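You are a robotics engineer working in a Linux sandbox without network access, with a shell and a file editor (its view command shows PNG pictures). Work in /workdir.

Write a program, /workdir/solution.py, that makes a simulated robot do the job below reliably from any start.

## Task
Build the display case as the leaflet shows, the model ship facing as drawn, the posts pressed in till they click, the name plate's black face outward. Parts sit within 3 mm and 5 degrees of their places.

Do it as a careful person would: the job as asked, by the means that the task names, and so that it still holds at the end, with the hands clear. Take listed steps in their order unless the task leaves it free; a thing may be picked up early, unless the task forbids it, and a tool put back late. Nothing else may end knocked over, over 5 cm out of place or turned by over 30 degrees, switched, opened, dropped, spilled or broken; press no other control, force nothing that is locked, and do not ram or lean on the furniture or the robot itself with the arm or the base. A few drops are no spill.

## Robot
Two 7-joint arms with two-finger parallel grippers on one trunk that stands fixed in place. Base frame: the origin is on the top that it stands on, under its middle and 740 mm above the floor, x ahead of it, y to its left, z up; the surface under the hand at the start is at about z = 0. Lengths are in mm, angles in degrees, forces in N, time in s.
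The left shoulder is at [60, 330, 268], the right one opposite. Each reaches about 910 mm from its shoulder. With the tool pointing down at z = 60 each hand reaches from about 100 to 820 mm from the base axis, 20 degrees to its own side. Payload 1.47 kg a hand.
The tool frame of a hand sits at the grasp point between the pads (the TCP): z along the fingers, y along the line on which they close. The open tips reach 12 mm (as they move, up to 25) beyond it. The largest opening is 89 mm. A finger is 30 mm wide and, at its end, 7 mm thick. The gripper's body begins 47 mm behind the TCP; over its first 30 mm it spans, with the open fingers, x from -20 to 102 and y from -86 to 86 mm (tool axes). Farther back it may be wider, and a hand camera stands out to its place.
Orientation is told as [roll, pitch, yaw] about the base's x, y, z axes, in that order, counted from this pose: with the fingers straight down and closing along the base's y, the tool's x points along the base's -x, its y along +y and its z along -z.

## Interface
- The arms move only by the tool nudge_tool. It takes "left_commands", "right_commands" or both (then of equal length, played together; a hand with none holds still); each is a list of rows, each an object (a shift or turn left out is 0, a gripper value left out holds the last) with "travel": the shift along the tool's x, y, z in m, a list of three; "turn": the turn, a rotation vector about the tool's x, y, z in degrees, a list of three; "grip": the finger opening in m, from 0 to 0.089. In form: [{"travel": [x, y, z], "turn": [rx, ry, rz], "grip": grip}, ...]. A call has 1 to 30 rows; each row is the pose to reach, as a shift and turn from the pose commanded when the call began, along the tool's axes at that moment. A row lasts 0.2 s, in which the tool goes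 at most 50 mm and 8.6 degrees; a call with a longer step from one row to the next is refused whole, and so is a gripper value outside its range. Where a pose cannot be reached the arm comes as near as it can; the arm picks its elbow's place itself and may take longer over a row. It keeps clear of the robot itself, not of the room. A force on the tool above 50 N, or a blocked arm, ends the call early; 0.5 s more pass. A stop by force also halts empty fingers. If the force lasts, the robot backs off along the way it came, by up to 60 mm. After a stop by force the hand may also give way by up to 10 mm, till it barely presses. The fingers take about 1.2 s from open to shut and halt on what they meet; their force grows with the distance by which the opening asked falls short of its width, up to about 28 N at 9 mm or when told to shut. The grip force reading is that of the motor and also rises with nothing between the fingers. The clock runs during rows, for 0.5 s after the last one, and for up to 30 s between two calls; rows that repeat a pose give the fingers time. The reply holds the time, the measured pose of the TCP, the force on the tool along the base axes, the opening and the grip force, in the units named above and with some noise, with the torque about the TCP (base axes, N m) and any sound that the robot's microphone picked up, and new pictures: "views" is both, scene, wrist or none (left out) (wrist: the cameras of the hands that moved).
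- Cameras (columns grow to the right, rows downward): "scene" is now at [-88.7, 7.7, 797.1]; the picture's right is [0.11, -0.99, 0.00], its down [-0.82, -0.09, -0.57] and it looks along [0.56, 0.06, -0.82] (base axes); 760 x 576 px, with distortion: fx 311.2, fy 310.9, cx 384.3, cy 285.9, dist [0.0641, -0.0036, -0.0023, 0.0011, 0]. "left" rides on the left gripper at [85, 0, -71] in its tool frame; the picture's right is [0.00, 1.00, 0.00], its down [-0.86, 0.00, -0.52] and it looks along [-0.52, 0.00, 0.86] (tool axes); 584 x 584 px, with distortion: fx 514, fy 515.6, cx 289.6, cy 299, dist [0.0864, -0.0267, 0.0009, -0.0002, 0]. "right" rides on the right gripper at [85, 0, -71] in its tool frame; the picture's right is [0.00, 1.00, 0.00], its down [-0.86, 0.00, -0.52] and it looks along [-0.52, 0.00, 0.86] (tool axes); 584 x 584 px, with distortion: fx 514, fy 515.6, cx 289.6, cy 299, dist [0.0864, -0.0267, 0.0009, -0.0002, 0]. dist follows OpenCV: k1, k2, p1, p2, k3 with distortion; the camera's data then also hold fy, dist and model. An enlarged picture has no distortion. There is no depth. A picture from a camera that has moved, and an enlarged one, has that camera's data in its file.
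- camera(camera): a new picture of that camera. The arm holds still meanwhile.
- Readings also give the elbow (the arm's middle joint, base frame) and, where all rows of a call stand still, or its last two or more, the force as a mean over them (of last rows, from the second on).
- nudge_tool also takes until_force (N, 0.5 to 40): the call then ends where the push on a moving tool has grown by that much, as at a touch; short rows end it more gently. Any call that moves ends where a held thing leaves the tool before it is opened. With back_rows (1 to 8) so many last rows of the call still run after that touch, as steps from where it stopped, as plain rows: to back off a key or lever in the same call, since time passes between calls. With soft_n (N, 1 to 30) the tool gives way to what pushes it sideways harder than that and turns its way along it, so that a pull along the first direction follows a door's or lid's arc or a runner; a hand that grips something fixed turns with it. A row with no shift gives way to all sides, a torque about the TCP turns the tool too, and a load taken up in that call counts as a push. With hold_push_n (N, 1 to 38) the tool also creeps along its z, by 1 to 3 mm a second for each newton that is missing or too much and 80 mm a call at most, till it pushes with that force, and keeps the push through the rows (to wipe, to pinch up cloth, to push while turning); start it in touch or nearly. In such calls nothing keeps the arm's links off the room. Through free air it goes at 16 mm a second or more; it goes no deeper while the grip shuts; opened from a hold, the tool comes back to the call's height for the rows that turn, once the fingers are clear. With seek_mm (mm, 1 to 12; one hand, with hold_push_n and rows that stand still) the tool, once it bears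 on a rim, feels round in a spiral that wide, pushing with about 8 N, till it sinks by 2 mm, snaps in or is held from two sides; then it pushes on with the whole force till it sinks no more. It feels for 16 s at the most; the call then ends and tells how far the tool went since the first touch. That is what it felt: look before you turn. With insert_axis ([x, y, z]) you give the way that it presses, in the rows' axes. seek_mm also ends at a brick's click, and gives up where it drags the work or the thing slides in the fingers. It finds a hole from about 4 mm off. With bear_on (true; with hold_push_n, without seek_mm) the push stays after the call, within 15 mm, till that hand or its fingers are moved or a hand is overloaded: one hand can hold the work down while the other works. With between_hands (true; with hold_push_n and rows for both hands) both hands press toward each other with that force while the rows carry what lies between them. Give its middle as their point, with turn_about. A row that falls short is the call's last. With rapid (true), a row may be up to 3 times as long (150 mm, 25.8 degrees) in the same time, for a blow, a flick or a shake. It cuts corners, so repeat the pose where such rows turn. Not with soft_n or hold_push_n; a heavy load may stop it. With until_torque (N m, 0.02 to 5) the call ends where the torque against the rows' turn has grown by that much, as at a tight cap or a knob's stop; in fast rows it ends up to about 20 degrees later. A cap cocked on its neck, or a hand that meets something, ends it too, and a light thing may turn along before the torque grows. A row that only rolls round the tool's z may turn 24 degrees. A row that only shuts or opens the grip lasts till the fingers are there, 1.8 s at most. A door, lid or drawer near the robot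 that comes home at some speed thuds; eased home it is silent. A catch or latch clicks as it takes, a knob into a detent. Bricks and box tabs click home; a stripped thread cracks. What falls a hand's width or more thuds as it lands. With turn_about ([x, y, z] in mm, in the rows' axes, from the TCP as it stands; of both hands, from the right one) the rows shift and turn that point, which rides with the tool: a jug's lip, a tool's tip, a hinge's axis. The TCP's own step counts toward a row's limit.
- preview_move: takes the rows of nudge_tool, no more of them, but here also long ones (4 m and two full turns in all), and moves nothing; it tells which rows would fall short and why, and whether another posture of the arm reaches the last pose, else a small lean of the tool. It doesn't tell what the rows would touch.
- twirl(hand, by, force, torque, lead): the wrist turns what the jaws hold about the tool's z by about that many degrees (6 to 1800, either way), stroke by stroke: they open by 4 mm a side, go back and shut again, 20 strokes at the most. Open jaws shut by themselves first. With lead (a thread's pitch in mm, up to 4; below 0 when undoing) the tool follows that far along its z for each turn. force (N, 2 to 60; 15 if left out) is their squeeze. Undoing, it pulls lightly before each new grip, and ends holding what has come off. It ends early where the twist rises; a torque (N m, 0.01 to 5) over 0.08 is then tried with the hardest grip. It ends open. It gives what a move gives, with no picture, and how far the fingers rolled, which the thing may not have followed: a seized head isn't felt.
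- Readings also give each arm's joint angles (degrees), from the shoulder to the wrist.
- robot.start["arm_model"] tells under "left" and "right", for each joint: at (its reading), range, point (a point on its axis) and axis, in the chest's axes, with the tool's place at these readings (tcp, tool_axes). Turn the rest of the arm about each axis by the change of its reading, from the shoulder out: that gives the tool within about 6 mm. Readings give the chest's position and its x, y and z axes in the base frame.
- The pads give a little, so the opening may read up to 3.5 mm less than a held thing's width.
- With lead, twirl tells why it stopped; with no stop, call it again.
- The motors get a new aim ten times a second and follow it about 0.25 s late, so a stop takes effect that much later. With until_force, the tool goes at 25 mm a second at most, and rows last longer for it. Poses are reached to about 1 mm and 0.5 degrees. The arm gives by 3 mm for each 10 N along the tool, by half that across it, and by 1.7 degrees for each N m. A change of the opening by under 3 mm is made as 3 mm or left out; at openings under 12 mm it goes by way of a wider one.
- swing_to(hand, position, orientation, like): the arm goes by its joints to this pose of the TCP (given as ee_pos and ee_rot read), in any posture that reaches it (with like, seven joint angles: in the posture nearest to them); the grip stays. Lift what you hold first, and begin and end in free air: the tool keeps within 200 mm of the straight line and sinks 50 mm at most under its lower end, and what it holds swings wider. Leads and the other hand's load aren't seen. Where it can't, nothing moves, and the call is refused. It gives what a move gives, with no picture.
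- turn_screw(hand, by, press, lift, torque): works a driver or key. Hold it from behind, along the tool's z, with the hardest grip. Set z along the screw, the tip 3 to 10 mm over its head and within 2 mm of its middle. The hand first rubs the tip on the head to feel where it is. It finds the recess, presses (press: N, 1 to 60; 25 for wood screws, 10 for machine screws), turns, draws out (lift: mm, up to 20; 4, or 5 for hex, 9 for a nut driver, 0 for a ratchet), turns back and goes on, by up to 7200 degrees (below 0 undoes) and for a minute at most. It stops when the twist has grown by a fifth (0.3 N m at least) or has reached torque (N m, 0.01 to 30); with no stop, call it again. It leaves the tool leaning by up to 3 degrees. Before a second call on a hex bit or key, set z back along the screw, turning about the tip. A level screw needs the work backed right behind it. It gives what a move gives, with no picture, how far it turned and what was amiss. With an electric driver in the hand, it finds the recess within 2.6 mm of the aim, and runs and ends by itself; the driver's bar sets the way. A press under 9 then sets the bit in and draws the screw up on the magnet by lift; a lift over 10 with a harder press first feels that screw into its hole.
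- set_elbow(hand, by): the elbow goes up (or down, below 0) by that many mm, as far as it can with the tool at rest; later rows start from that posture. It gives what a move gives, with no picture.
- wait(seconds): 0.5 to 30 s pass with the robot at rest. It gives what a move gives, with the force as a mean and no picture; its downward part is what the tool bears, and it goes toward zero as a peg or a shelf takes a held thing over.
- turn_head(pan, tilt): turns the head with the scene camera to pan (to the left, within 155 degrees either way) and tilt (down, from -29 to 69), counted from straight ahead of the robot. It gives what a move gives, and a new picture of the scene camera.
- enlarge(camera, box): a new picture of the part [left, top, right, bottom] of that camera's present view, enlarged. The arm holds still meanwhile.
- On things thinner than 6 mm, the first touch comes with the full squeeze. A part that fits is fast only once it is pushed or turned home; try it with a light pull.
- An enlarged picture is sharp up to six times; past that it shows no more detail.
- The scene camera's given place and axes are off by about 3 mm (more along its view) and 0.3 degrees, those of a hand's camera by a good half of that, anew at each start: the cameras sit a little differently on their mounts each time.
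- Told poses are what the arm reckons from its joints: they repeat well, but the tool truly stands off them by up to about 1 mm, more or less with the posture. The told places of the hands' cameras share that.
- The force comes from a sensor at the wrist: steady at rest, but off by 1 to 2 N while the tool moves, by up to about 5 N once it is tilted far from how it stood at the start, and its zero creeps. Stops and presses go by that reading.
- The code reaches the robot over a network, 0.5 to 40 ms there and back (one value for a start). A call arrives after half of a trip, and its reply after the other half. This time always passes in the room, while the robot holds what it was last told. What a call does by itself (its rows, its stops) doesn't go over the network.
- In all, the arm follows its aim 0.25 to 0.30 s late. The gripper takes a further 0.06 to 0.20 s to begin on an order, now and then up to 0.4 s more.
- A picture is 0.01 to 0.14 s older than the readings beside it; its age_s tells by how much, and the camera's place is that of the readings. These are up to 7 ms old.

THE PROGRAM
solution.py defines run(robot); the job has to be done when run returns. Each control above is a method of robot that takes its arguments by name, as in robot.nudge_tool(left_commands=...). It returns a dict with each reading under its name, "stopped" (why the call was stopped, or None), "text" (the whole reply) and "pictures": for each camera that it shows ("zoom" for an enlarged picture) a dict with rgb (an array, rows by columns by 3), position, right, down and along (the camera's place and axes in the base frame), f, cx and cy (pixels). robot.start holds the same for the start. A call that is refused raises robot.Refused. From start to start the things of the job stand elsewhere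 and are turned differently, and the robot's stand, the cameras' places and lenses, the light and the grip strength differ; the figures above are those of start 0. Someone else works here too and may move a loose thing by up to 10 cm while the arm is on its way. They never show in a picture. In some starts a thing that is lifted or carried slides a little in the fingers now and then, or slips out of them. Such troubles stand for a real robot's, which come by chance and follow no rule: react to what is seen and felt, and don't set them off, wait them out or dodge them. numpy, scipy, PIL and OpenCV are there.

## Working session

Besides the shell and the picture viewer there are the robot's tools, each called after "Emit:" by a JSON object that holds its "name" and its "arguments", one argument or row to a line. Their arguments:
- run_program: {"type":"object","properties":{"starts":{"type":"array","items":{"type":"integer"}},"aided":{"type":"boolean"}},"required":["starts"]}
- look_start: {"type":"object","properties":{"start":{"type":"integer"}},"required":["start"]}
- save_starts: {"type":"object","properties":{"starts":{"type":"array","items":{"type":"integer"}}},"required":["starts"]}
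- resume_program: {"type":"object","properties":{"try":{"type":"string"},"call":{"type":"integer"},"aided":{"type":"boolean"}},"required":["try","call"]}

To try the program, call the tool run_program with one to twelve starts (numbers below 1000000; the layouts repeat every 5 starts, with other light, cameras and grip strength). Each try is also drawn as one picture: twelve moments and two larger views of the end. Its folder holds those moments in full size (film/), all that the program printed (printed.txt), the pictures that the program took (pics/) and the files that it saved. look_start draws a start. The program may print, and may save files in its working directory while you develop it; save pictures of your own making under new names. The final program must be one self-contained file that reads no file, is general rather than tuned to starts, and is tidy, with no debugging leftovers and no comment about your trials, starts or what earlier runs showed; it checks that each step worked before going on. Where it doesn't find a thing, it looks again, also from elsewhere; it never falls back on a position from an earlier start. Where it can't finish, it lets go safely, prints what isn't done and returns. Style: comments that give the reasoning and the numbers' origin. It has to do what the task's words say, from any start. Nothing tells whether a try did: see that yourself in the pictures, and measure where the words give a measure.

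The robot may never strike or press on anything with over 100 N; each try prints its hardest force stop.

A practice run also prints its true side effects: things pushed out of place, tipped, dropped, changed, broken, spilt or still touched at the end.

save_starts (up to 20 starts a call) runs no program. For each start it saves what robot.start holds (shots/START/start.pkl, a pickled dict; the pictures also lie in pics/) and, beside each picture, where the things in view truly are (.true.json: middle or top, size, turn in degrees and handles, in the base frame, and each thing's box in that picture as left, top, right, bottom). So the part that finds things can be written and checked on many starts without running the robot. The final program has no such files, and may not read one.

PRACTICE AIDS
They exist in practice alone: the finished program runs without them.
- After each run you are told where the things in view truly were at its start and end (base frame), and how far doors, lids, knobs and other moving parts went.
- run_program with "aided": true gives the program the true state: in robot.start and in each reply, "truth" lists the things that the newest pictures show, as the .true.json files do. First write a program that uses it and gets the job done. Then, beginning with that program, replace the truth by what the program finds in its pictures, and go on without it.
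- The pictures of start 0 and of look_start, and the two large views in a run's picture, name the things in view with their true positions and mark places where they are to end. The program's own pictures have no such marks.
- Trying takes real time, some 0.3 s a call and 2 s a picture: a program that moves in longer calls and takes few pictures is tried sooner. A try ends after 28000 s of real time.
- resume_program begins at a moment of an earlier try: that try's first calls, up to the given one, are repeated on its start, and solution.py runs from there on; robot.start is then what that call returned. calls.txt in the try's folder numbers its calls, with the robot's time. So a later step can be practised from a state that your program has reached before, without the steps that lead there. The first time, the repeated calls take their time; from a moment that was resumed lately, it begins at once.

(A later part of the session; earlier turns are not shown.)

```bash
cd /workdir; cat dev/p4_parts.py; cat dev/log.py dev/tail.py dev/t.py
```

```text
# ---------------------------------------------------------------- the kit
# Sizes are in mm, measured on the kit's parts in pictures from several sides. Each thing's frame
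# lies in the middle of its foot, x along its length. A shape takes the eye's place in that frame
# and gives the edges to be seen from there and the boxes of the thing that may hide them.

def boxed(half_x, half_y, low, high, x=0.0, y=0.0):
    return (x - half_x, y - half_y, low), (x + half_x, y + half_y, high)


def chain(*points):
    return ring(points)[:-1]


def crosswise(half_y, *profile):
    """Edges along y at these (x, z)."""
    return [chain((x, -half_y, z), (x, half_y, z))[0] for x, z in profile]


HOLES = [(-62, 49), (62, 49), (-62, -35), (62, -35)]        # in the plinth, whose front is at -y
SOCKETS = (-72, -24, 24, 72)        # along the post rack
POST_RACK = boxed(86, 12, 5, 20, y=112)
PANE_RACKS = [boxed(half, 7, 5, top, y=y) for y, half, top in
              ((85, 64.5, 21), (42, 64.5, 21), (-1, 44.5, 21), (-44, 44.5, 21), (-87, 36, 15))]


def block(box):
    return lambda eye: (box_edges(*box, eye, outline_only=True), [])


def plinth_shape(eye):
    return box_edges(*boxed(80, 67, 0, 22), eye), []


def plinth_marks(eye):
    """The slot and the holes, which tell the plinth's front from its back."""
    holes = [edge for x, y in HOLES for edge in frame_edges(x, y, 5.5, 5.5, 22)]
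    return frame_edges(0, -56, 31, 2.3, 22) + holes, []


def rack_shape(racks, slots):
    return lambda eye: ([edge for rack in racks for edge in box_edges(*rack, eye)] + slots, racks)


def tray_shape(half_x, half_y, racks):
    """The rim is under 3 mm thick; with both its edges in the shape, neither is taken for the other."""
    def shape(eye):
        rim = box_edges(*boxed(half_x, half_y, 0, 9), eye, outline_only=True)
        edges, solids = racks(eye)
        return rim + frame_edges(0, 0, half_x - 2.8, half_y - 2.8, 9) + edges, solids
    return shape


def posts_in_rack(eye):
    return [edge for x in SOCKETS for edge in box_edges(*boxed(7, 7, 20, 110, x, 112), eye, outline_only=True)], []


def ship_shape(eye):
    """The ship's nose points along x."""
    edges = crosswise(8, (-32, 48.1), (16, 48.1), (25.6, 37.5), (40.1, 30.7)) + crosswise(14, (-32, 28.9))
    edges += frame_edges(0, 0, 16, 16, 4.5) + (crosswise(14, (-32, 26)) if eye[0] < -32 else [])
    for s in (-1, 1):
        y = 8 * s
        edges += chain((-32, y, 28.9), (-32, y, 48.1), (16, y, 48.1), (25.6, y, 37.5), (40.1, y, 30.7))
        edges += chain((-15, 24 * s, 27.8), (16, y, 27.8))          # the wing
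        aside = np.cross((1, 0, 0), eye - (0, 19.3 * s, 32.5))      # a round engine's outline shifts with the eye
        for by in (4 * aside / np.linalg.norm(aside), -4 * aside / np.linalg.norm(aside)):
            edges += chain(by + (-32, 19.3 * s, 32.5), by + (-20, 19.3 * s, 32.5))
    hull = [boxed(24, 8, 26, 48, x=-8), boxed(4.8, 8, 28, 37.5, x=20.8), boxed(12, 8, 27, 30.5, x=28),
            boxed(5, 2, 47, 60, x=-28)]
    wings = [boxed(8.5, 24, 26, 28, x=-23.5), boxed(5, 21, 26, 28, x=-10), boxed(6, 15, 26, 28, x=1)]
    return edges, hull + wings


def post_shape(eye):
    """A square peg, a grooved shaft, and a top of four bevelled prongs round a core."""
    shaft = boxed(7, 7, 12, 101)
    edges = frame_edges(0, 0, 3, 3, 104) + frame_edges(0, 0, 7, 7, 12) + frame_edges(0, 0, 4.8, 4.8, 0.4)
    edges += [(a, b) for a, b in box_edges(*shaft, eye, outline_only=True) if a[2] != b[2]]
    for x in (-1, 1):
        for y in (-1, 1):
            edges += chain((3 * x, 5.8 * y, 104), (5.8 * x, 5.8 * y, 104), (5.8 * x, 3 * y, 104))
            edges += chain((2 * x, 7 * y, 101), (7 * x, 7 * y, 101), (7 * x, 2 * y, 101))
    return edges, [shaft, boxed(5, 5, 0, 13), boxed(5.8, 5.8, 100, 104)]


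def lid_shape(eye):
    """A dark skirt, seen through the clear top, and a round knob."""
    edges = box_edges(*boxed(73, 53, 0, 7), eye, outline_only=True)
    for a, b in frame_edges(0, 0, 70, 50, 0):
        z = 0 if eye @ (a + b) < (a + b) @ (a + b) / 2 else 7      # a wall's inner face shows down to its foot
        edges.append((a + z * UP, b + z * UP))
    knob = ring([(10.8 * np.cos(t), 10.8 * np.sin(t), 29.6) for t in np.radians(np.arange(0, 360, 30))])
    return edges + knob, [boxed(9, 9, 9, 29)]


def fingers(T, width):
    """Boxes round the two fingers. Their tips swing forward as they close, by 13 mm in all."""
    tip = np.interp(width, (25, 40, 62, 70, 89), (25.1, 24.3, 20.7, 18.7, 12.6))
    return [(T, *boxed(15.5, thick / 2, -100, tip - back, y=side * (width / 2 + thick / 2 + 0.5)))
            for side in (-1, 1) for thick, back in ((8, -1), (17, 19), (60, 50))]


class Thing:
    """Something on the table. Its pose is kept relative to what holds it, if anything does.

    top is a level rectangle to find it by (half sizes, x of its middle, height), marks a shape
    that tells its front from its back, and give how far (mm) the height of its foot is in doubt."""

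    def __init__(self, name, shape, top=None, marks=None, give=0.5):
        self.name, self.shape, self.top, self.marks, self.give = name, shape, top, marks, give
        self.holder, self.local = None, None

    @property
    def T(self):
        return self.local if self.holder is None else self.holder.T @ self.local


class Part(Thing):
    """A part of the case.

    grasps are tool poses in its frame and width its size between the fingers; seats are its equally
    good poses in the plinth's frame, which it enters by depth mm; solids are boxes round it."""

    def __init__(self, name, shape, solids, grasps, width, seats, depth, home=(None, None), **found_by):
        super().__init__(name, shape, **found_by)
        self.solids, self.grasps, self.width, self.seats, self.depth = solids, grasps, width, seats, depth
        self.home = self.holder, self.local = home
        self.opening = min(width + 20, 72)
        self.seat = None            # the seat that it is on its way to
        self.placed = False         # let go in that seat
        self.down = False           # felt to be all the way in
        # Carried at this height, its foot clears the posts by 35 mm (a slide may take 20 of them),
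        # and the open fingers clear the lid's knob.
        self.clear = max(149 + grasps[0][2, 3], 195)


def make_kit():
    """The plinth, the two trays, and the parts in the leaflet's order."""
    plinth = Thing("plinth", plinth_shape, (80, 67, 0, 22), plinth_marks, give=0)
    sockets = rack_shape([POST_RACK], [edge for x in SOCKETS for edge in frame_edges(x, 112, 5.2, 5.2, 20)])
    slots = rack_shape(PANE_RACKS, [edge for low, high in PANE_RACKS
                                    for edge in frame_edges(0, low[1] + 7, high[0] - 5.8, 1.8, high[2])])
    post_tray = Thing("post tray", tray_shape(110, 140, sockets), (110, 140, 0, 9), posts_in_rack)
    pane_tray = Thing("pane tray", tray_shape(100, 125, slots), (100, 125, 0, 9), slots)

    # The closed fingers reach 25 mm past the TCP. Each grip is as deep as the part allows, so
    # that it can slide a little and still be held.
    def from_above(x, z, yaws):
        return [hand_down(x, 0, z, yaw) for yaw in yaws]

    def post(x, hole):
        return Part("post", post_shape, [boxed(7, 7, 0, 104)], from_above(0, 92, (90, 270)), 14,
                    [upright(*hole, 10, yaw) for yaw in (0, 90, 180, 270)], 12, (post_tray, pose((x, 112, 8))))

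    def pane(name, half, rack_y, x, y, yaw, clear=True):
        """The hand's camera sees a held pane only edge-on, so it has no shape and goes by its rack."""
        return Part(name, None, [] if clear else [boxed(half, 1.5, 0, 90)], from_above(0, 78, (0, 180)), 3,
                    [upright(x, y, 22, yaw + turn) for turn in (0, 180)], 92, (pane_tray, pose((0, rack_y, 8))))

    ship = Part("ship", ship_shape, [boxed(40, 24, 24, 38), boxed(34, 8, 24, 60), boxed(16, 16, 0, 24)],
                from_above(3, 56, (0, 180)), 16, [upright(0, 7, 16, 0)], 6, top=(24, 8, -8, 48))
    rim = ([boxed(73, 2.5, 0, 9, y=y) for y in (-50.5, 50.5)] + [boxed(2.5, 53, 0, 9, x=x) for x in (-70.5, 70.5)])
    lid = Part("lid", lid_shape, rim + [boxed(11, 11, 9, 30)], from_above(0, 38, (90, 270, 0, 180)),
               22, [upright(0, 7, 107, yaw) for yaw in (0, 180)], 7, top=(73, 53, 0, 7))
    # The plate is taken by its ends, with the wrist leaning 15 degrees to the black face's side (-y):
    # that keeps the gripper's body 10 mm off the lid and the fingertips 7 mm off the front pane.
    plate_box = boxed(30, 1.5, 0, 24)
    plate = Part("name plate", block(plate_box), [plate_box], [backed(hand_down(0, -4, 11.4, 90, 15), 21)], 60,
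                 [upright(0, -56, 14, 0)], 8, (pane_tray, pose((0, -87, 8))))
    parts = [ship, *map(post, SOCKETS, HOLES),
             pane("star backdrop", 58.5, 85, 0, 49, 0, clear=False),
             pane("narrow pane", 38.5, -1, 62, 7, 90), pane("narrow pane", 38.5, -44, -62, 7, 90),
             pane("wide pane", 58.5, 42, 0, -35, 0), lid, plate]
    return plinth, post_tray, pane_tray, parts




import pickle, time
class Spy:
    """development wrapper: logs every call"""
    def __init__(s, r): s.r=r; s.start=r.start; s.Refused=r.Refused; s.n=0; s.tag=''; s.f=open('log.txt','w'); s.last=r.start
    def __getattr__(s, k):
        fn=getattr(s.r,k)
        def call(**kw):
            s.n+=1
            d=fn(**kw); s.last=d
            h=kw.get('hand') or ('left' if 'left_commands' in kw else 'right' if 'right_commands' in kw else kw.get('camera'))
            if h in('left','right'): s.h=h
            h=getattr(s,'h','left')
            o={a:b for a,b in kw.items() if not a.endswith('commands') and a not in('like','position','orientation')}
            rows=kw.get(h+'_commands')
            ex=''
            if rows: ex=' n=%d %s g=%s'%(len(rows),np.round(np.array(rows[-1]['travel'])*1000,1).tolist(),rows[-1].get('grip'))
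            known=('t:','left_','right_','chest','head pan')
            extra=[l for l in d['text'].split('\n') if not l.startswith(known+("stops so far","stopped in")) and "joints allow" not in l and l!="taken" and 'times; it has' not in l]
            if h+'_ee_pos' in d:
                s.f.write('%d t=%.1f %s %s %s%s | p=%s r=%s F=%s M=%s w=%s gf=%s q=%s %s %s\n'%(s.n,d['t'],k[:5],h[0],o or '',ex,d[h+'_ee_pos'],d[h+'_ee_rot'],d[h+'_contact_force'],d[h+'_torque'],d[h+'_grip_width'],d[h+'_grip_force'],[int(x) for x in d[h+'_joint angles']],d['stopped'] or '',extra or ''))
            else: s.f.write('%d %s %s %s\n'%(s.n,k,o,extra or ''))
            s.f.flush()
            return d
        return call
    def note(s,*a): s.tag=str(a[0]); s.f.write('# '+' '.join(str(x) for x in a)+'\n'); s.f.flush()
def save(name, pic, **kw):
    p={k:v for k,v in pic.items() if k!='rgb'}; p.update(kw)
    pickle.dump(p, open(name+'.pk','wb')); cv2.imwrite(name+'.png', pic['rgb'][:,:,::-1])
def true(d, name):
    return [upright(t['centre'][0],t['centre'][1],t['foot_top_z'][0],t['yaw']) for t in d['truth'] if t['name']==name]
def six(T): return np.round(np.r_[T[:3,3],turn_of(T)],2).tolist()

# ======== development logging, not part of the final program
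def _dev():
    import functools
    S={}
    def note(*a): S['r'].note(*a)
    def rem(*a): S['r'].f.write('#  '+' '.join(str(x) for x in a)+'\n')
    def wrapm(cls,name,before=None,after=None):
        if not hasattr(cls,name): return
        fn=getattr(cls,name)
        def w(self,*a,**k):
            if before: before(self,*a,**k)
            r=fn(self,*a,**k)
            if after: after(r,self,*a,**k)
            return r
        setattr(cls,name,w)
    B=Builder
    for n in ('pick','carry','insert','press_home','inspect','recover','survey','find_lost','stand_up','set_down'):
        wrapm(B,n,lambda s,p,*a,n=n,**k: note(n+' '+p.name))
    wrapm(B,'calibrate',lambda s: note('cal'),lambda r,s: rem('caled',six(inv(MOUNT)@s.arm.mount),six(s.plinth.T)))
    def looked(v,A):
        R=S['r']; save('v%03d'%R.n,list(R.last['pictures'].values())[0],T=A.T,w=A.width,cam=v.T,truth=R.last.get('truth'),tag=R.tag,
                       world={p.name+str(i):p.T for i,p in enumerate([S['b'].plinth,S['b'].post_tray,S['b'].pane_tray,*S['b'].parts])})
    wrapm(Arm,'look',None,looked)
    def scened(v,s,*a,**k): R=S['r']; save('s%03d'%R.n,list(R.last['pictures'].values())[0],truth=R.last.get('truth'),tag=R.tag)
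    wrapm(B,'scene',None,scened)
    wrapm(B,'search',None,lambda r,s,t,*a: rem('SEARCH',t.name,np.round(np.array(six(r[0][0]))[[0,1,5]]).tolist(),' '.join('%.2f/%.2f'%x[1:] for x in r)))
    def settled(r,s,t,v,T,span=20):
        if __import__('sys')._getframe(2).f_code.co_name!='search': rem('settle',t.name,np.round(np.array(six(inv(T)@r[0]))[[0,1,2,5]],1).tolist(),'%.2f'%r[1])
    wrapm(B,'settle',None,settled)
    def fb(s,p,v): S['H']=p.local; S['fits']=[]
    def fa(r,s,p,v):
        if p.shape: rem('follow',p.name,np.round(p.local[:3,3]-S['H'][:3,3],1).tolist(),np.round(turn_of(p.local@inv(S['H'])),1).tolist(),'%.2f'%S['fits'][0],'best %.2f'%max(S['fits']))
    wrapm(B,'follow',fb,fa)
    global fit
    f0=fit
    def f1(*a,**k):
        r=f0(*a,**k); S.setdefault('fits',[]).append(r[1]); import sys; c=sys._getframe(1).f_code.co_name
        if c in('still_there','pick','inspect','calibrate','refine'): rem('fit',c,np.round(six(inv(a[1])@r[0]),1).tolist(),'%.2f'%r[1])
        return r
    fit=f1
    wrapm(B,'sink',None,lambda r,*a,**k: rem('short %.1f'%r))
    wrapm(B,'__init__',None,lambda r,s,*a: S.__setitem__('b',s))
    wrapm(B,'recover',lambda s,p,*a: rem('MISHAP',__import__('sys').exc_info()[1]))
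    global run
    r0=run
    def run(robot):
        S['r']=Spy(robot); t=time.process_time(); r0(S['r']); rem('cpu %.0f'%(time.process_time()-t))
_dev()
import sys,glob,pickle,json,time
sys.path.insert(0,"/workdir/dev")
for f in ('p1_geom','p2_arm','p3_see','p4_parts','p5_job'):
    try: exec(open(f'/workdir/dev/{f}.py').read())
    except FileNotFoundError: pass
np.set_printoptions(precision=2,suppress=True,linewidth=160)
def ld(f):
    if f.endswith('.png'): f=f[:-4]
    try: p=pickle.load(open(f+'.pk','rb'))
    except FileNotFoundError:
        try: return pickle.load(open(f+'.pkl','rb'))
        except FileNotFoundError: p={k:(np.array(v) if isinstance(v,list) else v) for k,v in json.load(open(f+'.json')).items()}
    p['rgb']=cv2.imread(f+'.png')[:,:,::-1].copy(); return p
def six(T): return np.r_[T[:3,3],turn_of(T)]
def draw(view,T,shape,k=2,im=None,crop=None,col=(0,255,255)):
    if im is None: im=cv2.resize(np.clip(view.rgb[:,:,::-1],0,255).astype(np.uint8),None,fx=k,fy=k,interpolation=cv2.INTER_CUBIC)
    pts,al=edge_points(view,T,shape)
    if len(pts)==0: return im
    uv,n,s=edge_match(view,T,pts,al,1.5); p=view.pixels(apply(T,pts)); ok=(np.abs(((uv-p)*n).sum(1))<0.9)&(s>FAINT)
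    for q,o in zip((p+0.5)*k-0.5,ok): cv2.circle(im,tuple(int(x) for x in np.round(q*16)),14,col if o else (0,0,255),-1,cv2.LINE_AA,4)
    if crop is not None:
        lo=np.maximum(p.min(0)-crop,0)*k; hi=(p.max(0)+crop)*k; im=im[int(lo[1]):int(hi[1]),int(lo[0]):int(hi[0])]
    return im
def resid(views,T,shape,reach=2.5):
    """mean miss in mm for each model edge"""
    for view in views:
        eye=apply(inv(T),view.eye); edges,sol=shape(eye)
        for a,b in edges:
            pts,al=edge_points(view,T,lambda e:([(a,b)],sol))
            if len(pts)<2: continue
            uv,n,s=edge_match(view,T,pts,al,reach); p=view.pixels(apply(T,pts)); m=((uv-p)*n).sum(1)
            g=np.array([((view.pixels(apply(T,pts+e*.1))-p)*n).sum(1).mean()/.1 for e in np.eye(3)])
            k=np.argmax(np.abs(g[:2])); print(a,b,'n',len(pts),'d%s %.2f'%('xy'[k],np.median(m)/g[k]),'dz %.1f'%(np.median(m)/g[2]),'s %.3f sd %.2f'%(np.median(s),m.std()))
def tile(ims,out,cols,size):
    o=[]
    for i in ims:
        k=min(size[0]/i.shape[1],size[1]/i.shape[0]); j=cv2.resize(i,None,fx=k,fy=k,interpolation=cv2.INTER_AREA if k<1 else cv2.INTER_CUBIC)
        c=np.zeros((size[1],size[0],3),np.uint8); j=j[:size[1],:size[0]]; c[:j.shape[0],:j.shape[1]]=j; o.append(c)
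    while len(o)%cols: o.append(o[0]*0)
    cv2.imwrite(out,np.vstack([np.hstack(o[i:i+cols]) for i in range(0,len(o),cols)]))
def pv(v): return dict(position=v.T[:3,3],right=v.T[:3,0],down=v.T[:3,1],along=v.T[:3,2],f=v.f[0],fy=v.f[1],cx=v.centre[0],cy=v.centre[1],dist=v.dist,rgb=np.clip(v.rgb,0,255).astype(np.uint8))
def ray(v,uv):
    x=(np.array(uv,float)-v.centre)/v.f
    if v.dist is not None: x=cv2.undistortPoints(np.array([[uv]],float),np.array([[v.f[0],0,v.centre[0]],[0,v.f[1],v.centre[1]],[0,0,1]]),np.array(v.dist))[0,0]
    return v.T[:3,:3]@np.r_[x,1]
def tri(pairs):
    A=np.zeros((3,3)); b=np.zeros(3)
    for v,uv in pairs:
        d=ray(v,uv); d/=np.linalg.norm(d); M=np.eye(3)-np.outer(d,d); A+=M; b+=M@v.eye
    return np.linalg.solve(A,b)
def onz(v,uv,z):
    d=ray(v,uv); return v.eye+d*(z-v.eye[2])/d[2]
def shots(run,pat):
    """saved wrist pictures of a run whose tag matches"""
    out=[]
    for f in sorted(glob.glob(f'/workdir/runs/{run}/v*.pk')):
        p=pickle.load(open(f,'rb'))
        if re.search(pat,p['tag']): out.append(f[:-3])
    return out
def truths(p,name): return [upright(t['centre'][0],t['centre'][1],t['foot_top_z'][0],t['yaw']) for t in p['truth'] or [] if t['name']==name]
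def bgr(p): return p['rgb'][:,:,::-1].copy()
def wv(f):
    p=ld(f); v=View(p)
    v.T=v.T@p['fix'] if 'fix' in p else p['cam']
    v.blockers=fingers(p['T'],p['w']); return p,v
def near(p,name,to=None):
    ts=truths(p,name); to=p['T'][:3,3] if to is None else to
    return min(ts,key=lambda T:np.linalg.norm(T[:2,3]-to[:2])) if ts else None
def survey(items,shape,reach=2.0,minn=3):
    """per model edge: least-squares shift across it, over many (view,T)"""
    acc={}
    for view,T in items:
        edges,sol=shape(apply(inv(T),view.eye))
        for a,b in edges:
            pts,al=edge_points(view,T,lambda e:([(a,b)],sol))
            if len(pts)<2: continue
            uv,n,s=edge_match(view,T,pts,al,reach); p=view.pixels(apply(T,pts)); m=((uv-p)*n).sum(1)
            g=np.array([((view.pixels(apply(T,pts+e*.1))-p)*n).sum(1).mean()/.1 for e in np.eye(3)])
            acc.setdefault(tuple(np.round(np.r_[a,b],1)),[]).append((g,np.median(m),np.median(s)))
    for k,l in sorted(acc.items()):
        if len(l)<minn: continue
        G=np.array([x[0] for x in l]); m=np.array([x[1] for x in l]); w=np.ones(len(m))
        for i in range(5):
            d=np.linalg.solve(G.T@(G*w[:,None])+np.eye(3)*.3,G.T@(w*m)); r=m-G@d; w=1/(1+(r/.5)**2)
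        print(' '.join('%g'%x for x in k[:3]),'|',' '.join('%g'%x for x in k[3:]),' n',len(l),'d',d.round(1),'r %.1f s %.3f'%(np.median(np.abs(r)),np.median([x[2] for x in l])))
RUNS=['011_start%d'%i for i in range(5,11)]+['010_start%d'%i for i in (1,2,3,4)]
def start_truth(n):
    out=[]
    for k in (n%5,n%5+5,n%5+10,n%5+15):
        for c in ('scene','left','right'):
            j=json.load(open(f'/workdir/shots/{k}/pics/000_{c}.true.json')); out+=j if isinstance(j,list) else j.get('things',j.get('truth'))
    return {'truth':out}
def load(p):
    th=[B.plinth,B.post_tray,B.pane_tray,*B.parts]
    W=[p['world'][t.name+str(i)] for i,t in enumerate(th)]
    for t,T in zip(th[:3],W): t.local=T
    for t,T in zip(th[3:],W[3:]):
        t.holder,t.local=None,T
        if T is None: continue
        for h in th[:3]:
            L=inv(h.T)@T
            if (np.abs(L[:2,3])<h.top[:2]).all() and T[2,3]<(110 if t.name=='lid' else 23) and not (h is not B.plinth and t.name in('ship','lid')): t.holder,t.local=h,L
```

```bash
cd /workdir; cat dev/p5_job.py
```

```text
# ---------------------------------------------------------------- the job

SURE, FAIR = 0.55, 0.3      # support of a fit that needs no second thought, and the least that counts
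PADS = pose((0, 0, 10))     # the middle of the pads' contact, about which a held part tips


def outlook(hand, point, height):
    """A pose at this height, turned like hand, that has the point in clear view.

    The camera sees from 2 degrees off the fingers' direction to 37, where the fingertips begin."""
    T = hand_down(0, 0, height, yaw_of(hand) + 180)
    eye, ray = apply(T, MOUNT[:3, 3]), T[:3, :3] @ turned((0, -22, 0)) @ UP
    return shifted(T, point - eye - ray * (point[2] - eye[2]) / ray[2])


class Builder:
    def __init__(self, robot):
        self.robot = robot
        self.arms = [Arm(robot, "left"), Arm(robot, "right")]
        self.arm = None         # the arm that is out over the table; the other one is parked
        self.plinth, self.post_tray, self.pane_tray, self.parts = make_kit()

    @property
    def held(self):
        return next((part for part in self.parts if self.arm and part.holder is self.arm), None)

    # -- finding things

    def loaded_shape(self, thing):
        """The thing's shape, hidden where the parts that stand in it are in the way."""
        load = [np.sort(apply(part.local, box), axis=0) + [[-1.5], [1.5]]
                for part in self.parts if part.holder is thing for box in part.solids]

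        def shape(eye):
            edges, solids = thing.shape(eye)
            return edges, solids + load
        return shape

    def floor(self, point):
        """The height of what a loose part stands on there: a tray's floor or the table."""
        for tray in (self.post_tray, self.pane_tray):
            if tray.T is not None and (np.abs(apply(inv(tray.T), point)[:2]) < tray.top[:2]).all():
                return 5.0
        return 0.0

    def settle(self, thing, view, T, span=20.0):
        """The best fit of a standing thing within span mm of T, and its support."""
        shape = self.loaded_shape(thing)
        if thing.holder is None:
            T = at_height(T, self.floor(T[:3, 3]) if isinstance(thing, Part) else 0.0)
        poses = [T @ upright(0, 0, 0, turn) for turn in (-1.6, -0.8, 0, 0.8, 1.6)]
        fits = [fit([view], rough, shape, (2, 2, thing.give, 0, 0, 1), (3, 2, 1.5), lens=(0, 0, view.doubt, 0, 0, 0))[:2]
                for rough in (T, *sweep(view, poses, shape, span * np.eye(3)[:2]))]
        return max(fits, key=lambda found: found[1] - 0.008 * gap(found[0], T)[0])     # in doubt, the nearer one

    def search(self, thing, view, middle, radius):
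        """Fits of a standing thing within radius of middle, as (pose, support, worth), the best first."""
        half_x, half_y, x, z = thing.top
        foot = self.floor(middle) if isinstance(thing, Part) else 0.0
        found = []
        for rough in rectangles(view, half_x, half_y, foot + z, middle, radius):
            ways = []
            for turn in (0, 180):
                T, support = self.settle(thing, view, rough @ upright(0, 0, 0, turn) @ pose((-x, 0, 0)), span=5)
                as_before = thing.T is not None and gap(T, thing.T)[1] < 45
                ways.append((T, support, likeness(view, T, thing.marks or thing.shape)[0] + 0.08 * as_before))
            T, support, marks = max(ways, key=lambda way: way[1] + 2 * way[2])
            found.append((T, support, support + marks))
        return sorted(found, key=lambda f: -f[2]) or [(pose(middle), 0.0, 0.0)]

    def scene(self, close_on=None, radius=0.0):
        """The scene camera's picture, or the part of it that shows radius mm round a point."""
        view = View(self.robot.camera(camera="scene")["pictures"]["scene"])
        if close_on is None:
            return view
        size = np.array(view.rgb.shape[1::-1])
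        # A box of under 130 pixels would be enlarged beyond what is sharp.
        half = np.clip(radius * view.f[0] / np.linalg.norm(close_on - view.eye) * 1.2, 65, size.min() / 2)
        middle = np.clip(view.pixels(close_on), half, size - half)
        box = [int(edge) for edge in (*(middle - half), *(middle + half))]
        return View(self.robot.enlarge(camera="scene", box=box)["pictures"]["zoom"])

    def survey(self, thing, middle, radius):
        """Find a thing with the scene camera, turning the head if the present view fails."""
        if self.arm:
            self.park(self.arm)
        size = np.hypot(*thing.top[:2])
        toward = np.degrees(np.arctan2(middle[1], middle[0]))
        for pan in (None, toward, toward + 30, toward - 30):
            if pan is not None:
                self.robot.turn_head(pan=float(pan), tilt=55.0)
            # A wide search is only rough, so each place that comes near the best gets an enlarged picture.
            wide = self.search(thing, self.scene(middle if radius < 300 else None, radius + size), middle, radius)
            close = [self.search(thing, self.scene(T[:3, 3], size + 40), T[:3, 3], 25)[0]
                     for T, _, worth in wide if worth > wide[0][2] - 0.3]
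            T, support, _ = max(close, key=lambda found: found[2])
            if support > (SURE + FAIR) / 2:
                thing.holder, thing.local = None, T
                return
        raise Mishap(f"the {thing.name} is nowhere to be seen")

    def look(self):
        """A picture of the working hand's camera; a held part's pose is brought up to date by it."""
        view, part = self.arm.look(), self.held
        if part:
            self.follow(part, view)
            view.blockers += [(part.T, np.array(low) - 2, np.array(high) + 2) for low, high in part.solids]
        return view

    def follow(self, part, view):
        """Fit the held part: it may have slid between the pads, or tipped about them."""
        if part.shape is None:
            return
        hand = self.arm.T
        freedom = (0.7, 0.5, 2, 0.3, 2, 2 if part.name == "lid" else 0.3)      # the lid's knob is round

        def fitted(T, reaches):
            T, support, _ = fit([view], T, part.shape, freedom, reaches, inv(T) @ hand @ PADS)
            return T, support - 0.003 * sum(gap(T, part.T))

        T, support = fitted(part.T, (6, 4, 2.5, 1.5, 1.5))
        for along_pads in (2, 20):
            if support < (SURE if along_pads == 2 else FAIR):
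                poses = [hand @ PADS @ offset((0, 0, 9, 0, tipped, 0)) @ inv(PADS) @ part.local
                         for tipped in np.arange(-9, 9.1, 0.75)]
                rough = sweep(view, poses, part.shape, (along_pads * hand[:3, 0], 17 * hand[:3, 2]), count=6)
                T, support = max((T, support), *(fitted(R, (3, 2, 1.5, 1.5)) for R in rough), key=lambda f: f[1])
        if support > FAIR:
            part.local = inv(hand) @ T

    def locate(self, thing, hand, at, height):
        """Look at the thing from above, with its point at in clear view, and take its pose from that.

        Someone may have moved it by 100 mm; then it is sought, and looked at anew."""
        for _ in range(5):
            self.travel(outlook(hand, apply(thing.T, at), height), height)
            view = self.look()
            T, support = self.settle(thing, view, thing.T)
            if support < SURE:
                T, support = max((T, support), self.search(thing, view, thing.T[:3, 3], 125)[0][:2], key=lambda f: f[1])
            if support < FAIR:
                self.survey(thing, thing.T[:3, 3], 200)
                continue
            moved, angle = gap(T, thing.T)
            thing.local = T
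            if moved < 15 and angle < 10:
                return view
        raise Mishap(f"the {thing.name} is not seen clearly")

    def still_there(self, thing, view):
        """Whether a closer picture, which shows only a part of the thing, agrees with its pose."""
        shape = self.loaded_shape(thing)
        T, support, _ = fit([view], thing.T, shape, (0.3, 0.3, 0.3, 0, 0, 0.1), (3, 2, 1.5), trust=1.0)
        if support > SURE and gap(T, thing.T)[0] < 1.0:
            thing.local = at_height(T, thing.T[2, 3])
            return True
        return fit([view], thing.T, shape, (0.8, 0.8, 0.8, 0, 0, 0.2), (6, 4, 2.5), trust=1.0)[1] > FAIR

    def calibrate(self):
        """Find the hand camera's true mount, which is off by up to 4 mm.

        The hand turns over the plinth: an error of the mount turns with it, the plinth does not."""
        arm, plinth = self.arm, self.plinth
        for _ in range(3):
            ahead = arm.bearing(plinth.T) + 180
            hands = [hand_down(*plinth.T[:2, 3], 200, ahead + turn) for turn in (-110, 0, 110)]
            views = [self.locate(plinth, hand, (0, 0, 22), 200) for hand in hands]
            T, support, fix = fit(views, plinth.T, self.loaded_shape(plinth), (30, 30, 0.1, 0.05, 0.05, 20),
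                                  (14, 8, 5, 3, 2, 1.5), lens=(2, 2, 2, 0.2, 0.2, 0.2))
            if support > SURE:
                plinth.local = upright(*T[:2, 3], 0, yaw_of(T))
                arm.mount, arm.calibrated = arm.mount @ fix, True
                return
        raise Mishap(f"the {arm.side} hand's views of the plinth do not agree")

    # -- moving about

    def travel(self, T, height):
        """Go to T: straight if it is near, else out along the fingers to height, across, and in."""
        arm = self.arm
        out, over = raised(arm.aim, height), raised(T, height)
        if np.linalg.norm((out - over)[:2, 3]) > 10 or gap(out, over)[1] > 8:
            arm.go(out)
            arm.go(over)
        arm.go(T)

    def park(self, arm):
        """Out to the side, clear of the other arm and of the scene camera's view."""
        arm.go(raised(arm.aim, 200))
        T = hand_down(450, arm.sign * 420, 330, 180)
        if self.held and arm is self.arm:
            arm.go(at_height(arm.aim, max(arm.z, self.held.clear)))
            arm.go(T)
        else:
            self.swing(arm, T)

    @staticmethod
    def swing(arm, T):
        """A swing may sag by 50 mm, so it starts where the fingers would still clear the case."""
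        arm.go(hand_down(*arm.aim[:2, 3], max(arm.z, 225), yaw_of(arm.aim) + 180))
        arm.swing(T)

    def plan(self, part):
        """The arm, the grasp and the seat: what is in easy reach, by the arm at work if it is near enough."""
        def cost(choice):
            arm, grasp, seat = choice
            ends = [part.T @ grasp, self.plinth.T @ seat @ grasp]
            poses = ends + [raised(T, part.clear) for T in ends]
            poses += [outlook(T, at, max(part.clear, 225)) for T, at in zip(ends, (part.T[:3, 3], self.plinth.T[:3, 3]))]
            reach = max(np.linalg.norm((T[:3, 3] - arm.shoulder)[:2]) for T in ends)
            twist = sum(abs(wrap(yaw_of(T) - arm.bearing(T))) for T in ends)
            return 50 * max(12 - min(map(arm.ease, poses)), 0) + reach - 100 * (arm is self.arm) + twist / 10

        return min(((arm, grasp, seat) for arm in self.arms for grasp in part.grasps for seat in part.seats), key=cost)

    def take_turn(self, arm):
        if self.arm is not arm:
            if self.arm:
                self.park(self.arm)
            self.arm = arm
        if not arm.calibrated:
            self.calibrate()

    # -- the steps for one part

    def pick(self, part, grasp):
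        arm, stand = self.arm, part.holder or part
        height = max(part.clear, 225)
        arm.grip(part.opening)
        self.swing(arm, outlook(part.T @ grasp, part.T[:3, 3], height))
        self.locate(stand, part.T @ grasp, (inv(stand.T) @ part.T)[:3, 3], height)
        self.travel(backed(part.T @ grasp, 45), part.clear)
        view = self.look()
        T = part.T
        if part.shape:
            if part.holder in (self.post_tray, self.pane_tray):
                view.blockers += [(stand.T, *rack) for rack in stand.shape(UP)[1]]
            T, support = self.settle(part, view, T, span=5)
            if support < FAIR:
                raise Mishap(f"the {part.name} is not where it was")
        elif not self.still_there(stand, view):
            raise Mishap(f"the {stand.name} is not where it was")
        else:
            T = part.T
        if part.name == "name plate" and not self.black_face_shows(T, view):
            part.local = part.local @ upright(0, 0, 0, 180)
            raise Mishap("the name plate's black face is on the other side")
        G = T @ grasp
        arm.line(backed(G, 40))
        if arm.touch(G, 8) and gap(arm.T, G)[0] > 3:
            raise Mishap(f"the fingers met something on the way to the {part.name}")
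        arm.grip(0)
        if abs(arm.width - part.width) > 2:
            raise Mishap(f"the fingers closed to {arm.width} mm, not on the {part.name}")
        # The pads centre the part and square it to them; only its place along them is as found.
        off = inv(arm.T) @ G
        part.holder, part.local = arm, offset((off[0, 3], 0, off[2, 3], 0, turn_of(off)[1], 0)) @ inv(grasp)
        arm.line(shifted(arm.aim, 20 * UP), step=8)

    @staticmethod
    def black_face_shows(T, view):
        """The label fills the plate's upper half. Brass has some 70 % more red than blue in the sum of both."""
        red, _, blue = view.colour(apply(T, [(x, -1.5, z) for x in range(-26, 27, 2) for z in (13, 15, 17, 19, 21)]))
        return (red - blue) / (red + blue + 10) < 0.4

    def seated(self, part):
        """The hand's pose that has the held part in its seat."""
        return self.plinth.T @ part.seat @ inv(part.local)

    def carry(self, part):
        """Bring the part to 4 mm over its seat's mouth."""
        arm = self.arm
        for _ in range(3):
            self.locate(self.plinth, self.seated(part), (0, 0, 22), max(part.clear, 225))
            # The leaning hand comes in along its fingers, under the lid's edge; 25 mm leave room for a slide.
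            self.travel(backed(shifted(self.seated(part), UP * (part.depth + 4)), 25), part.clear)
            if self.still_there(self.plinth, self.look()):
                break
        arm.touch(shifted(self.seated(part), UP * (part.depth + 4)), 4)

    def sink(self, part, enough):
        """Lower the part till it bears; gives how far over its seat it has stopped.

        A part that lands on a mouth's bevel is led in by it under a somewhat firmer push."""
        goal = self.seated(part)
        for force in (5, 8, 12):
            self.arm.touch(shifted(goal, -4 * UP), force)
            if self.arm.z - goal[2, 3] < enough:
                break
        return self.arm.z - goal[2, 3]

    def insert(self, part):
        arm, clicks = self.arm, self.arm.clicks
        enough = 4.0 if part.name == "post" else 2.5        # a post bears on its catch 1 to 2.5 mm over its seat
        short = self.sink(part, enough)
        if part.shape is None:
            # A pane that went most of the way is in its grooves; if it stops early, it has slid.
            if short > 30:
                raise Mishap(f"the {part.name} does not enter its grooves")
            part.down = short < enough
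            return
        for feel in (False, True):
            if short > enough:
                if feel:
                    arm.press(10, seek=4)
                self.look()
                short = arm.z - self.seated(part)[2, 3]
        if short > enough:
            raise Mishap(f"the {part.name} stops {short:.0f} mm over its seat")
        if part.name == "post":
            for force in (14, 18, 22):
                if arm.clicks == clicks:
                    arm.press(force)
        part.down = part.name != "post" or arm.clicks > clicks

    def release(self, part):
        arm = self.arm
        arm.grip(part.opening)
        part.holder, part.local, part.placed = self.plinth, part.seat, True
        arm.line(backed(arm.aim, 45), step=15)

    def press_home(self, part):
        """Press on the part's top with the shut fingertips, which also tells its height."""
        arm, clicks = self.arm, self.arm.clicks
        top = 104 if part.name == "post" else 90
        T = hand_down(*apply(part.T, (0, 0, top + 25.1)), yaw_of(arm.aim) + 180)
        arm.go(at_height(arm.aim, T[2, 3] + 35))
        arm.grip(0)
        arm.go(shifted(T, 35 * UP))
        arm.touch(shifted(T, -4 * UP), 6)
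        if part.name == "post":
            for force in (16, 22, 30):
                if arm.clicks == clicks:
                    arm.press(force)
        over = arm.z - T[2, 3]
        arm.line(shifted(arm.aim, 20 * UP), step=15)
        if abs(over) > 2.5:
            raise Mishap(f"the {part.name} does not go home")
        part.down = True

    def inspect(self, part):
        """See that a part sits in its seat (the task allows 3 mm and 5 degrees); if not, it is to be taken again."""
        view = self.locate(self.plinth, self.arm.aim, (0, 0, 22), 225)
        T = self.settle(part, view, part.T, span=8)[0]
        T, support, _ = fit([view], T, part.shape, (2, 2, 1, 1, 1, 2), (3, 2, 1.5))
        far, angle = gap(T, part.T)
        if support < FAIR or far > 2.5 or angle > 4:
            part.placed = False
            raise Mishap(f"the {part.name} is not seen in its seat")

    def fit_in(self, part):
        if not part.placed:
            if not self.held:
                arm, grasp, part.seat = self.plan(part)
                self.take_turn(arm)
                self.pick(part, grasp)
            self.carry(part)
            self.insert(part)
            self.release(part)
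        if not part.down:
            self.press_home(part)
        if part.name in ("ship", "lid", "name plate"):
            self.inspect(part)

    def recover(self, part):
        """Get into a state from which the part can be tried again."""
        arm = self.arm
        if self.held and abs(arm.width - part.width) < 2:
            arm.go(shifted(arm.aim, UP * min(part.depth + 5, max(part.clear - arm.z, 0))), step=10)
            return
        if self.held:
            last = part.T
            rack, place = part.home
            if rack is None:
                part.holder, part.local = None, upright(*last[:2, 3], 0, yaw_of(last))
            elif np.linalg.norm((last - rack.T @ place)[:2, 3]) < 5:
                part.holder, part.local = part.home
            else:
                arm.grip(part.opening)
                self.look()
                part.holder = None
                self.park(arm)
                self.scene(last[:3, 3] * (1, 1, 0), 300)
                raise Mishap("lost")
        if arm:
            arm.grip(part.opening)
            arm.go(raised(arm.aim, part.clear))

    def build(self):
        for arm in self.arms:
            arm.go(at_height(arm.aim, 340))     # over the leaflet, which is 265 mm high
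            self.park(arm)
        for thing in (self.plinth, self.post_tray, self.pane_tray):
            self.survey(thing, np.array([480.0, 0, 0]), 650)
        for part in self.parts:
            if part.T is None:
                self.survey(part, self.post_tray.T[:3, 3], 220)
        # Each hand that has work to do is calibrated while the plinth is bare; the first to work goes last.
        needed = [self.plan(part)[0] for part in self.parts]
        for arm in sorted(set(needed), key=needed.index, reverse=True):
            self.take_turn(arm)
        for part in self.parts:
            for tries_left in reversed(range(5)):
                try:
                    self.fit_in(part)
                    break
                except Mishap as mishap:
                    print(f"{part.name}: {mishap}")
                    if not tries_left:
                        raise
                    self.recover(part)
        self.park(self.arm)


def run(robot):
    builder = Builder(robot)
    try:
        builder.build()
    except Mishap as mishap:
        print("Not done:", mishap)
```

```bash
cd /workdir; cat dev/sm dev/lg; ls runs | tail -20; ls runs/015_start19 | head -50; du -sh runs; df -h /workdir | tail -1; ls pics | tail -30
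```

```text
#!/usr/bin/env python3
"""summary of runs: mishaps, low supports, slides"""
import sys,re,glob
for d in sorted(sum((glob.glob('/workdir/runs/'+a+'*') for a in sys.argv[1:]),[])):
    out=[];tag='';n=0;low={}
    try: L=open(d+'/log.txt').read().split('\n')
    except FileNotFoundError: print(d,'no log'); continue
    for l in L:
        if not l.startswith('#'):
            if l: n=l.split()[0]
            continue
        if not l.startswith('#  '): tag=l[2:]; continue
        w=l.split()
        if w[1]=='MISHAP': out.append(f'  @{n} {tag}: {l[10:150]}')
        if w[1] in('settle','fit','follow') and tag!='cal':
            s=float(w[-1]); k=w[1]+' '+w[2]; low[k]=min(low.get(k,9),s)
            v=[float(x) for x in re.findall(r'\[([^]]*)\]',l)[0].split(',')]
            if w[1]=='follow' and max(map(abs,v))>1.5: out.append(f'  @{n} slide {l[10:]}')
            if w[1]=='fit' and w[2]=='inspect' and max(map(abs,v))>1.2: out.append(f'  @{n} {tag} {l[7:]}')
        if w[1]=='short' and (float(w[2])>3 or float(w[2])<-2): out.append(f'  @{n} {tag} short {w[2]}')
    print(d.split('/')[-1],n,'calls; low:',' '.join(f'{k}={v:.2f}' for k,v in low.items() if v<.55)); print('\n'.join(out[:14]))
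#!/bin/bash
# compact log: dev/lg RUN 'regex'
sed -E 's/ t=[0-9.]+//; s/ q=\[[^]]*\]//; s/stopped in row [0-9]+ \([a-z]+ hand\): the force on the tool changed by as much as was asked; the commanded pose now lies on the row.s line, as far along as the tool got/TOUCH/; s/, /,/g; s/ g=None//; s/nudge //; s/np.float64//g' $1/log.txt | grep -E "${2:-.}" | cut -c1-${3:-260}
013_start11
013_start12
013_start13
013_start14
013_start15
014_start11
014_start12
014_start13
014_start14
014_start15
015_start12
015_start13
015_start16
015_start17
015_start18
015_start19
015_start20
015_start21
015_start22
015_start23
calls.txt
film
film.png
log.txt
pics
printed.txt
s005.pk
s005.png
s007.pk
s007.png
s008.pk
s008.png
s010.pk
s010.png
s011.pk
s011.png
s013.pk
s013.png
s015.pk
s015.png
s017.pk
s017.png
s019.pk
s019.png
s021.pk
s021.png
solution.py
v025.pk
v025.png
v029.pk
v029.png
v033.pk
v033.png
v040.pk
v040.png
v044.pk
v044.png
v048.pk
v048.png
v054.pk
v054.png
v058.pk
v058.png
v067.pk
v067.png
v071.pk
v071.png
v081.pk
v081.png
v086.pk
2.4G	runs
/dev/vda        252G  3.8G   78G   5% /
```

View /workdir/start0/pics/000_scene.png

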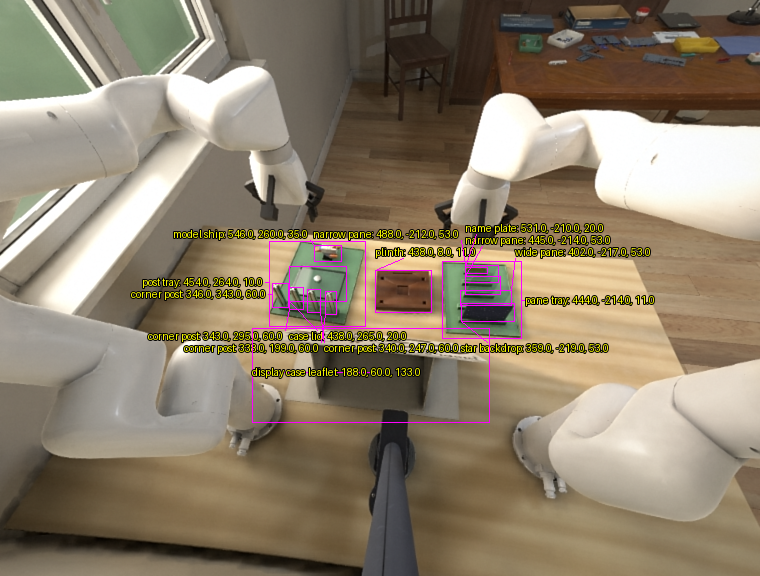

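```bash
cd /workdir; ls runs | head -60 | tr '\n' ' '; echo; ls -la pics | head; ls /tmp/*.png 2>/dev/null | wc -l; ls -t /tmp/*.png | grep -i -E 'leaf|lf' ; cat shots/1/pics/000_scene.true.json | head -c 2500
```

```text
002_start1 003_start0 004_start0 004_start1 004_start2 004_start3 004_start4 005_start0 006_start0 007_start0 008_start0 009_start0 010_start1 010_start2 010_start3 010_start4 011_start10 011_start5 011_start6 011_start7 011_start8 011_start9 012_start11 012_start12 013_start11 013_start12 013_start13 013_start14 013_start15 014_start11 014_start12 014_start13 014_start14 014_start15 015_start12 015_start13 015_start16 015_start17 015_start18 015_start19 015_start20 015_start21 015_start22 015_start23 
total 8
drwxr-xr-x 2 agent agent 4096 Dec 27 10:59 .
drwxr-xr-x 7 agent agent 4096 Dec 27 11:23 ..
6
{"time_s": 0.0, "things": [{"name": "plinth", "centre": [480.0, 190.0, 11.0], "size": [160.0, 134.0, 22.0], "yaw": 42.0, "tilt": 0, "foot_top_z": [0.0, 22.0], "box": [339, 233, 401, 288]}, {"name": "star backdrop", "centre": [194.0, 50.0, 53.0], "size": [117.0, 3.0, 90.0], "yaw": 56.0, "tilt": 0, "foot_top_z": [8.0, 98.0], "box": [379, 324, 413, 368]}, {"name": "wide pane", "centre": [230.0, 26.0, 53.0], "size": [117.0, 3.0, 90.0], "yaw": 56.0, "tilt": 0, "foot_top_z": [8.0, 98.0], "box": [391, 314, 426, 357]}, {"name": "narrow pane", "centre": [265.0, 2.0, 53.0], "size": [77.0, 3.0, 90.0], "yaw": 56.0, "tilt": 0, "foot_top_z": [8.0, 98.0], "box": [407, 309, 432, 340]}, {"name": "narrow pane", "centre": [301.0, -22.0, 53.0], "size": [77.0, 3.0, 90.0], "yaw": 56.0, "tilt": 0, "foot_top_z": [8.0, 98.0], "box": [418, 299, 443, 329]}, {"name": "name plate", "centre": [337.0, -46.0, 20.0], "size": [60.0, 3.0, 24.0], "yaw": 56.0, "tilt": 0, "foot_top_z": [8.0,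 32.0], "box": [430, 303, 447, 320]}, {"name": "model ship", "centre": [699.0, 301.0, 35.0], "size": [78.0, 48.0, 60.0], "yaw": 48.0, "tilt": 0, "foot_top_z": [5.0, 65.0], "box": [345, 194, 365, 212]}, {"name": "case lid", "centre": [619.0, 373.0, 20.0], "size": [146.0, 106.0, 30.0], "yaw": 48.0, "tilt": 0, "foot_top_z": [5.0, 35.0], "box": [304, 200, 352, 240]}, {"name": "corner post", "centre": [499.0, 384.0, 60.0], "size": [14.0, 14.0, 104.0], "yaw": 48.0, "tilt": 0, "foot_top_z": [8.0, 112.0], "box": [303, 220, 315, 245]}, {"name": "corner post", "centre": [531.0, 420.0, 60.0], "size": [14.0, 14.0, 104.0], "yaw": 48.0, "tilt": 0, "foot_top_z": [8.0, 112.0], "box": [296, 211, 307, 236]}, {"name": "corner post", "centre": [564.0, 456.0, 60.0], "size": [14.0, 14.0, 104.0], "yaw": 48.0, "tilt": 0, "foot_top_z": [8.0, 112.0], "box": [289, 201, 300, 226]}, {"name": "corner post", "centre": [596.0, 491.0, 60.0], "size": [14.0, 14.0, 104.0], "yaw": 48.0, "tilt": 0, "foot_top_z": [8.0, 112.0], "box": [281, 193, 293, 218]}, {"name": "display case leaflet", "centre": [322.0, 489.0, 133.0], "size": [420.0, 193.0, 265.0], "yaw": 55.0, "tilt": 0, "foot_top_z": [0.0, 265.0], "box": [157, 184, 327, 351]}, {"name": "pane tray", "centre": [265.0, 2.0, 11.0], "size": [200.0, 250.0, 21.0], "yaw": 56.0, "tilt": 0, "foot_top_z": [0.0, 21.0], "box": [359, 284, 475, 394]}, {"name": "post tray", "centre": [631.0, 362.0, 10.0], "size": [220.0, 280.0, 20.0], "yaw": 48.0, "tilt": 0, "foot_top_z": [0.0, 20.0], "box": [280, 183, 383
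```

```bash
cd /workdir; ls /tmp/*.png; ls runs/002_start1 runs/002_start1/pics runs/004_start0 runs/004_start0/pics | head -80; cat runs/004_start0/solution.py | head -80
```

```text
/tmp/a.png
/tmp/b.png
/tmp/m.png
/tmp/o.png
/tmp/o1.png
/tmp/o2.png
runs/002_start1:
pics

runs/002_start1/pics:
000_left.json
000_left.png
000_right.json
000_right.png
000_scene.json
000_scene.png

runs/004_start0:
calls.txt
film
film.png
pics
printed.txt
solution.py

runs/004_start0/pics:
000_left.json
000_left.png
000_right.json
000_right.png
000_scene.json
000_scene.png
import numpy as np, cv2, pickle
from scipy.spatial.transform import Rotation as Rot
R0 = np.diag([-1., 1., -1.])
def rot(rpy): return Rot.from_euler('xyz', rpy, degrees=True).as_matrix() @ R0
def rpy(R): return Rot.from_matrix(R @ R0.T).as_euler('xyz', degrees=True)
class Arm:
    def __init__(s, robot, hand):
        s.r, s.h = robot, hand
        s.take(robot.start); s.sync()
    def take(s, d):
        s.d = d
        s.p = np.array(d[s.h+'_ee_pos']); s.R = rot(d[s.h+'_ee_rot'])
        s.f = np.array(d[s.h+'_contact_force']); s.w = d[s.h+'_grip_width']; s.q = d[s.h+'_joint angles']
    def sync(s): s.cp, s.cR = s.p.copy(), s.R.copy()
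    def move(s, p=None, R=None, grip=None, step=40, rstep=8, hold=0, **kw):
        p = s.cp if p is None else np.array(p, float); R = s.cR if R is None else R
        while True:
            dp = s.cR.T @ (p - s.cp); rv = Rot.from_matrix(s.cR.T @ R).as_rotvec(degrees=True)
            n = max(1, int(np.ceil(max(np.linalg.norm(dp)/step, np.linalg.norm(rv)/rstep))))
            m = min(n, 30-hold)
            rows = []
            for i in list(range(1, m+1))+[m]*hold:
                row = dict(travel=list(dp*i/n/1000), turn=list(rv*i/n))
                if grip is not None: row['grip'] = grip/1000
                rows.append(row)
            d = s.r.nudge_tool(**{s.h+'_commands': rows}, **kw)
            s.cp = s.cp + s.cR @ dp*m/n; s.cR = s.cR @ Rot.from_rotvec(rv*m/n, degrees=True).as_matrix()
            s.take(d)
            if d['stopped']: s.sync(); print('STOPPED', d['stopped']); return d
            if m == n: return d
    def swing(s, p, o, like=None):
        kw = {} if like is None else dict(like=like)
        d = s.r.swing_to(hand=s.h, position=list(map(float,p)), orientation=list(map(float,o)), **kw)
        s.take(d); s.cp, s.cR = np.array(p,float), rot(o); return d
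def save(name, pic):
    pickle.dump(pic, open(name+'.pkl','wb'))
    cv2.imwrite(name+'.png', pic['rgb'][:,:,::-1])
def truth(robot, name):
    return [t for t in robot.start['truth'] if t['name']==name]
def Rz(a):
    a=np.radians(a); return np.array([[np.cos(a),-np.sin(a),0],[np.sin(a),np.cos(a),0],[0,0,1]])
def proj(pic, P):
    d = np.array(P)-pic['position']; z = d@pic['along']
    return np.array([d@pic['right']/z*pic['f']+pic['cx'], d@pic['down']/z*pic['f']+pic['cy']])
def run(robot):
    L, Rr = Arm(robot,'left'), Arm(robot,'right')
    lf = truth(robot,'display case leaflet')[0]
    c = np.array(lf['centre']); a = lf['yaw']-90
    A = L if c[1]>200 else Rr
    A.move([A.p[0],A.p[1],380])
    p = c + Rz(a)@np.array([250,0,0]); p[2]=370
    R = Rz(a+180) @ Rot.from_euler('y',-33,degrees=True).as_matrix() @ R0
    if A is Rr: L.move([350,420,380])
    else: Rr.move([400,-200,350])
    d = A.swing(p, rpy(R)); print(d['text'])
    pic = robot.camera(camera=A.h)['pictures'][A.h]; save('leaf', pic)
    # sheet: bottom edge ~ +96 from centre at z=0, top z=265
    bot = c + Rz(a)@np.array([96,0,0]); bot[2]=3
    top = c + Rz(a)@np.array([-42,0,0]); top[2]=263
    side = Rz(a)@np.array([0,1.,0])
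    k=0
    for v,us in [(0.74,[-150,-50,50,150]),(0.46,[-150,-50,50,150]),(0.17,[-100,100])]:
        for u in us:
            q = proj(pic, bot+(top-bot)*v+side*u); r=65
            b=[max(0,q[0]-r),max(0,q[1]-r),min(584,q[0]+r),min(584,q[1]+r)]
            d = robot.enlarge(camera=A.h, box=[int(x) for x in b]); k+=1; save(f'leaf{k}', d['pictures']['zoom'])
```

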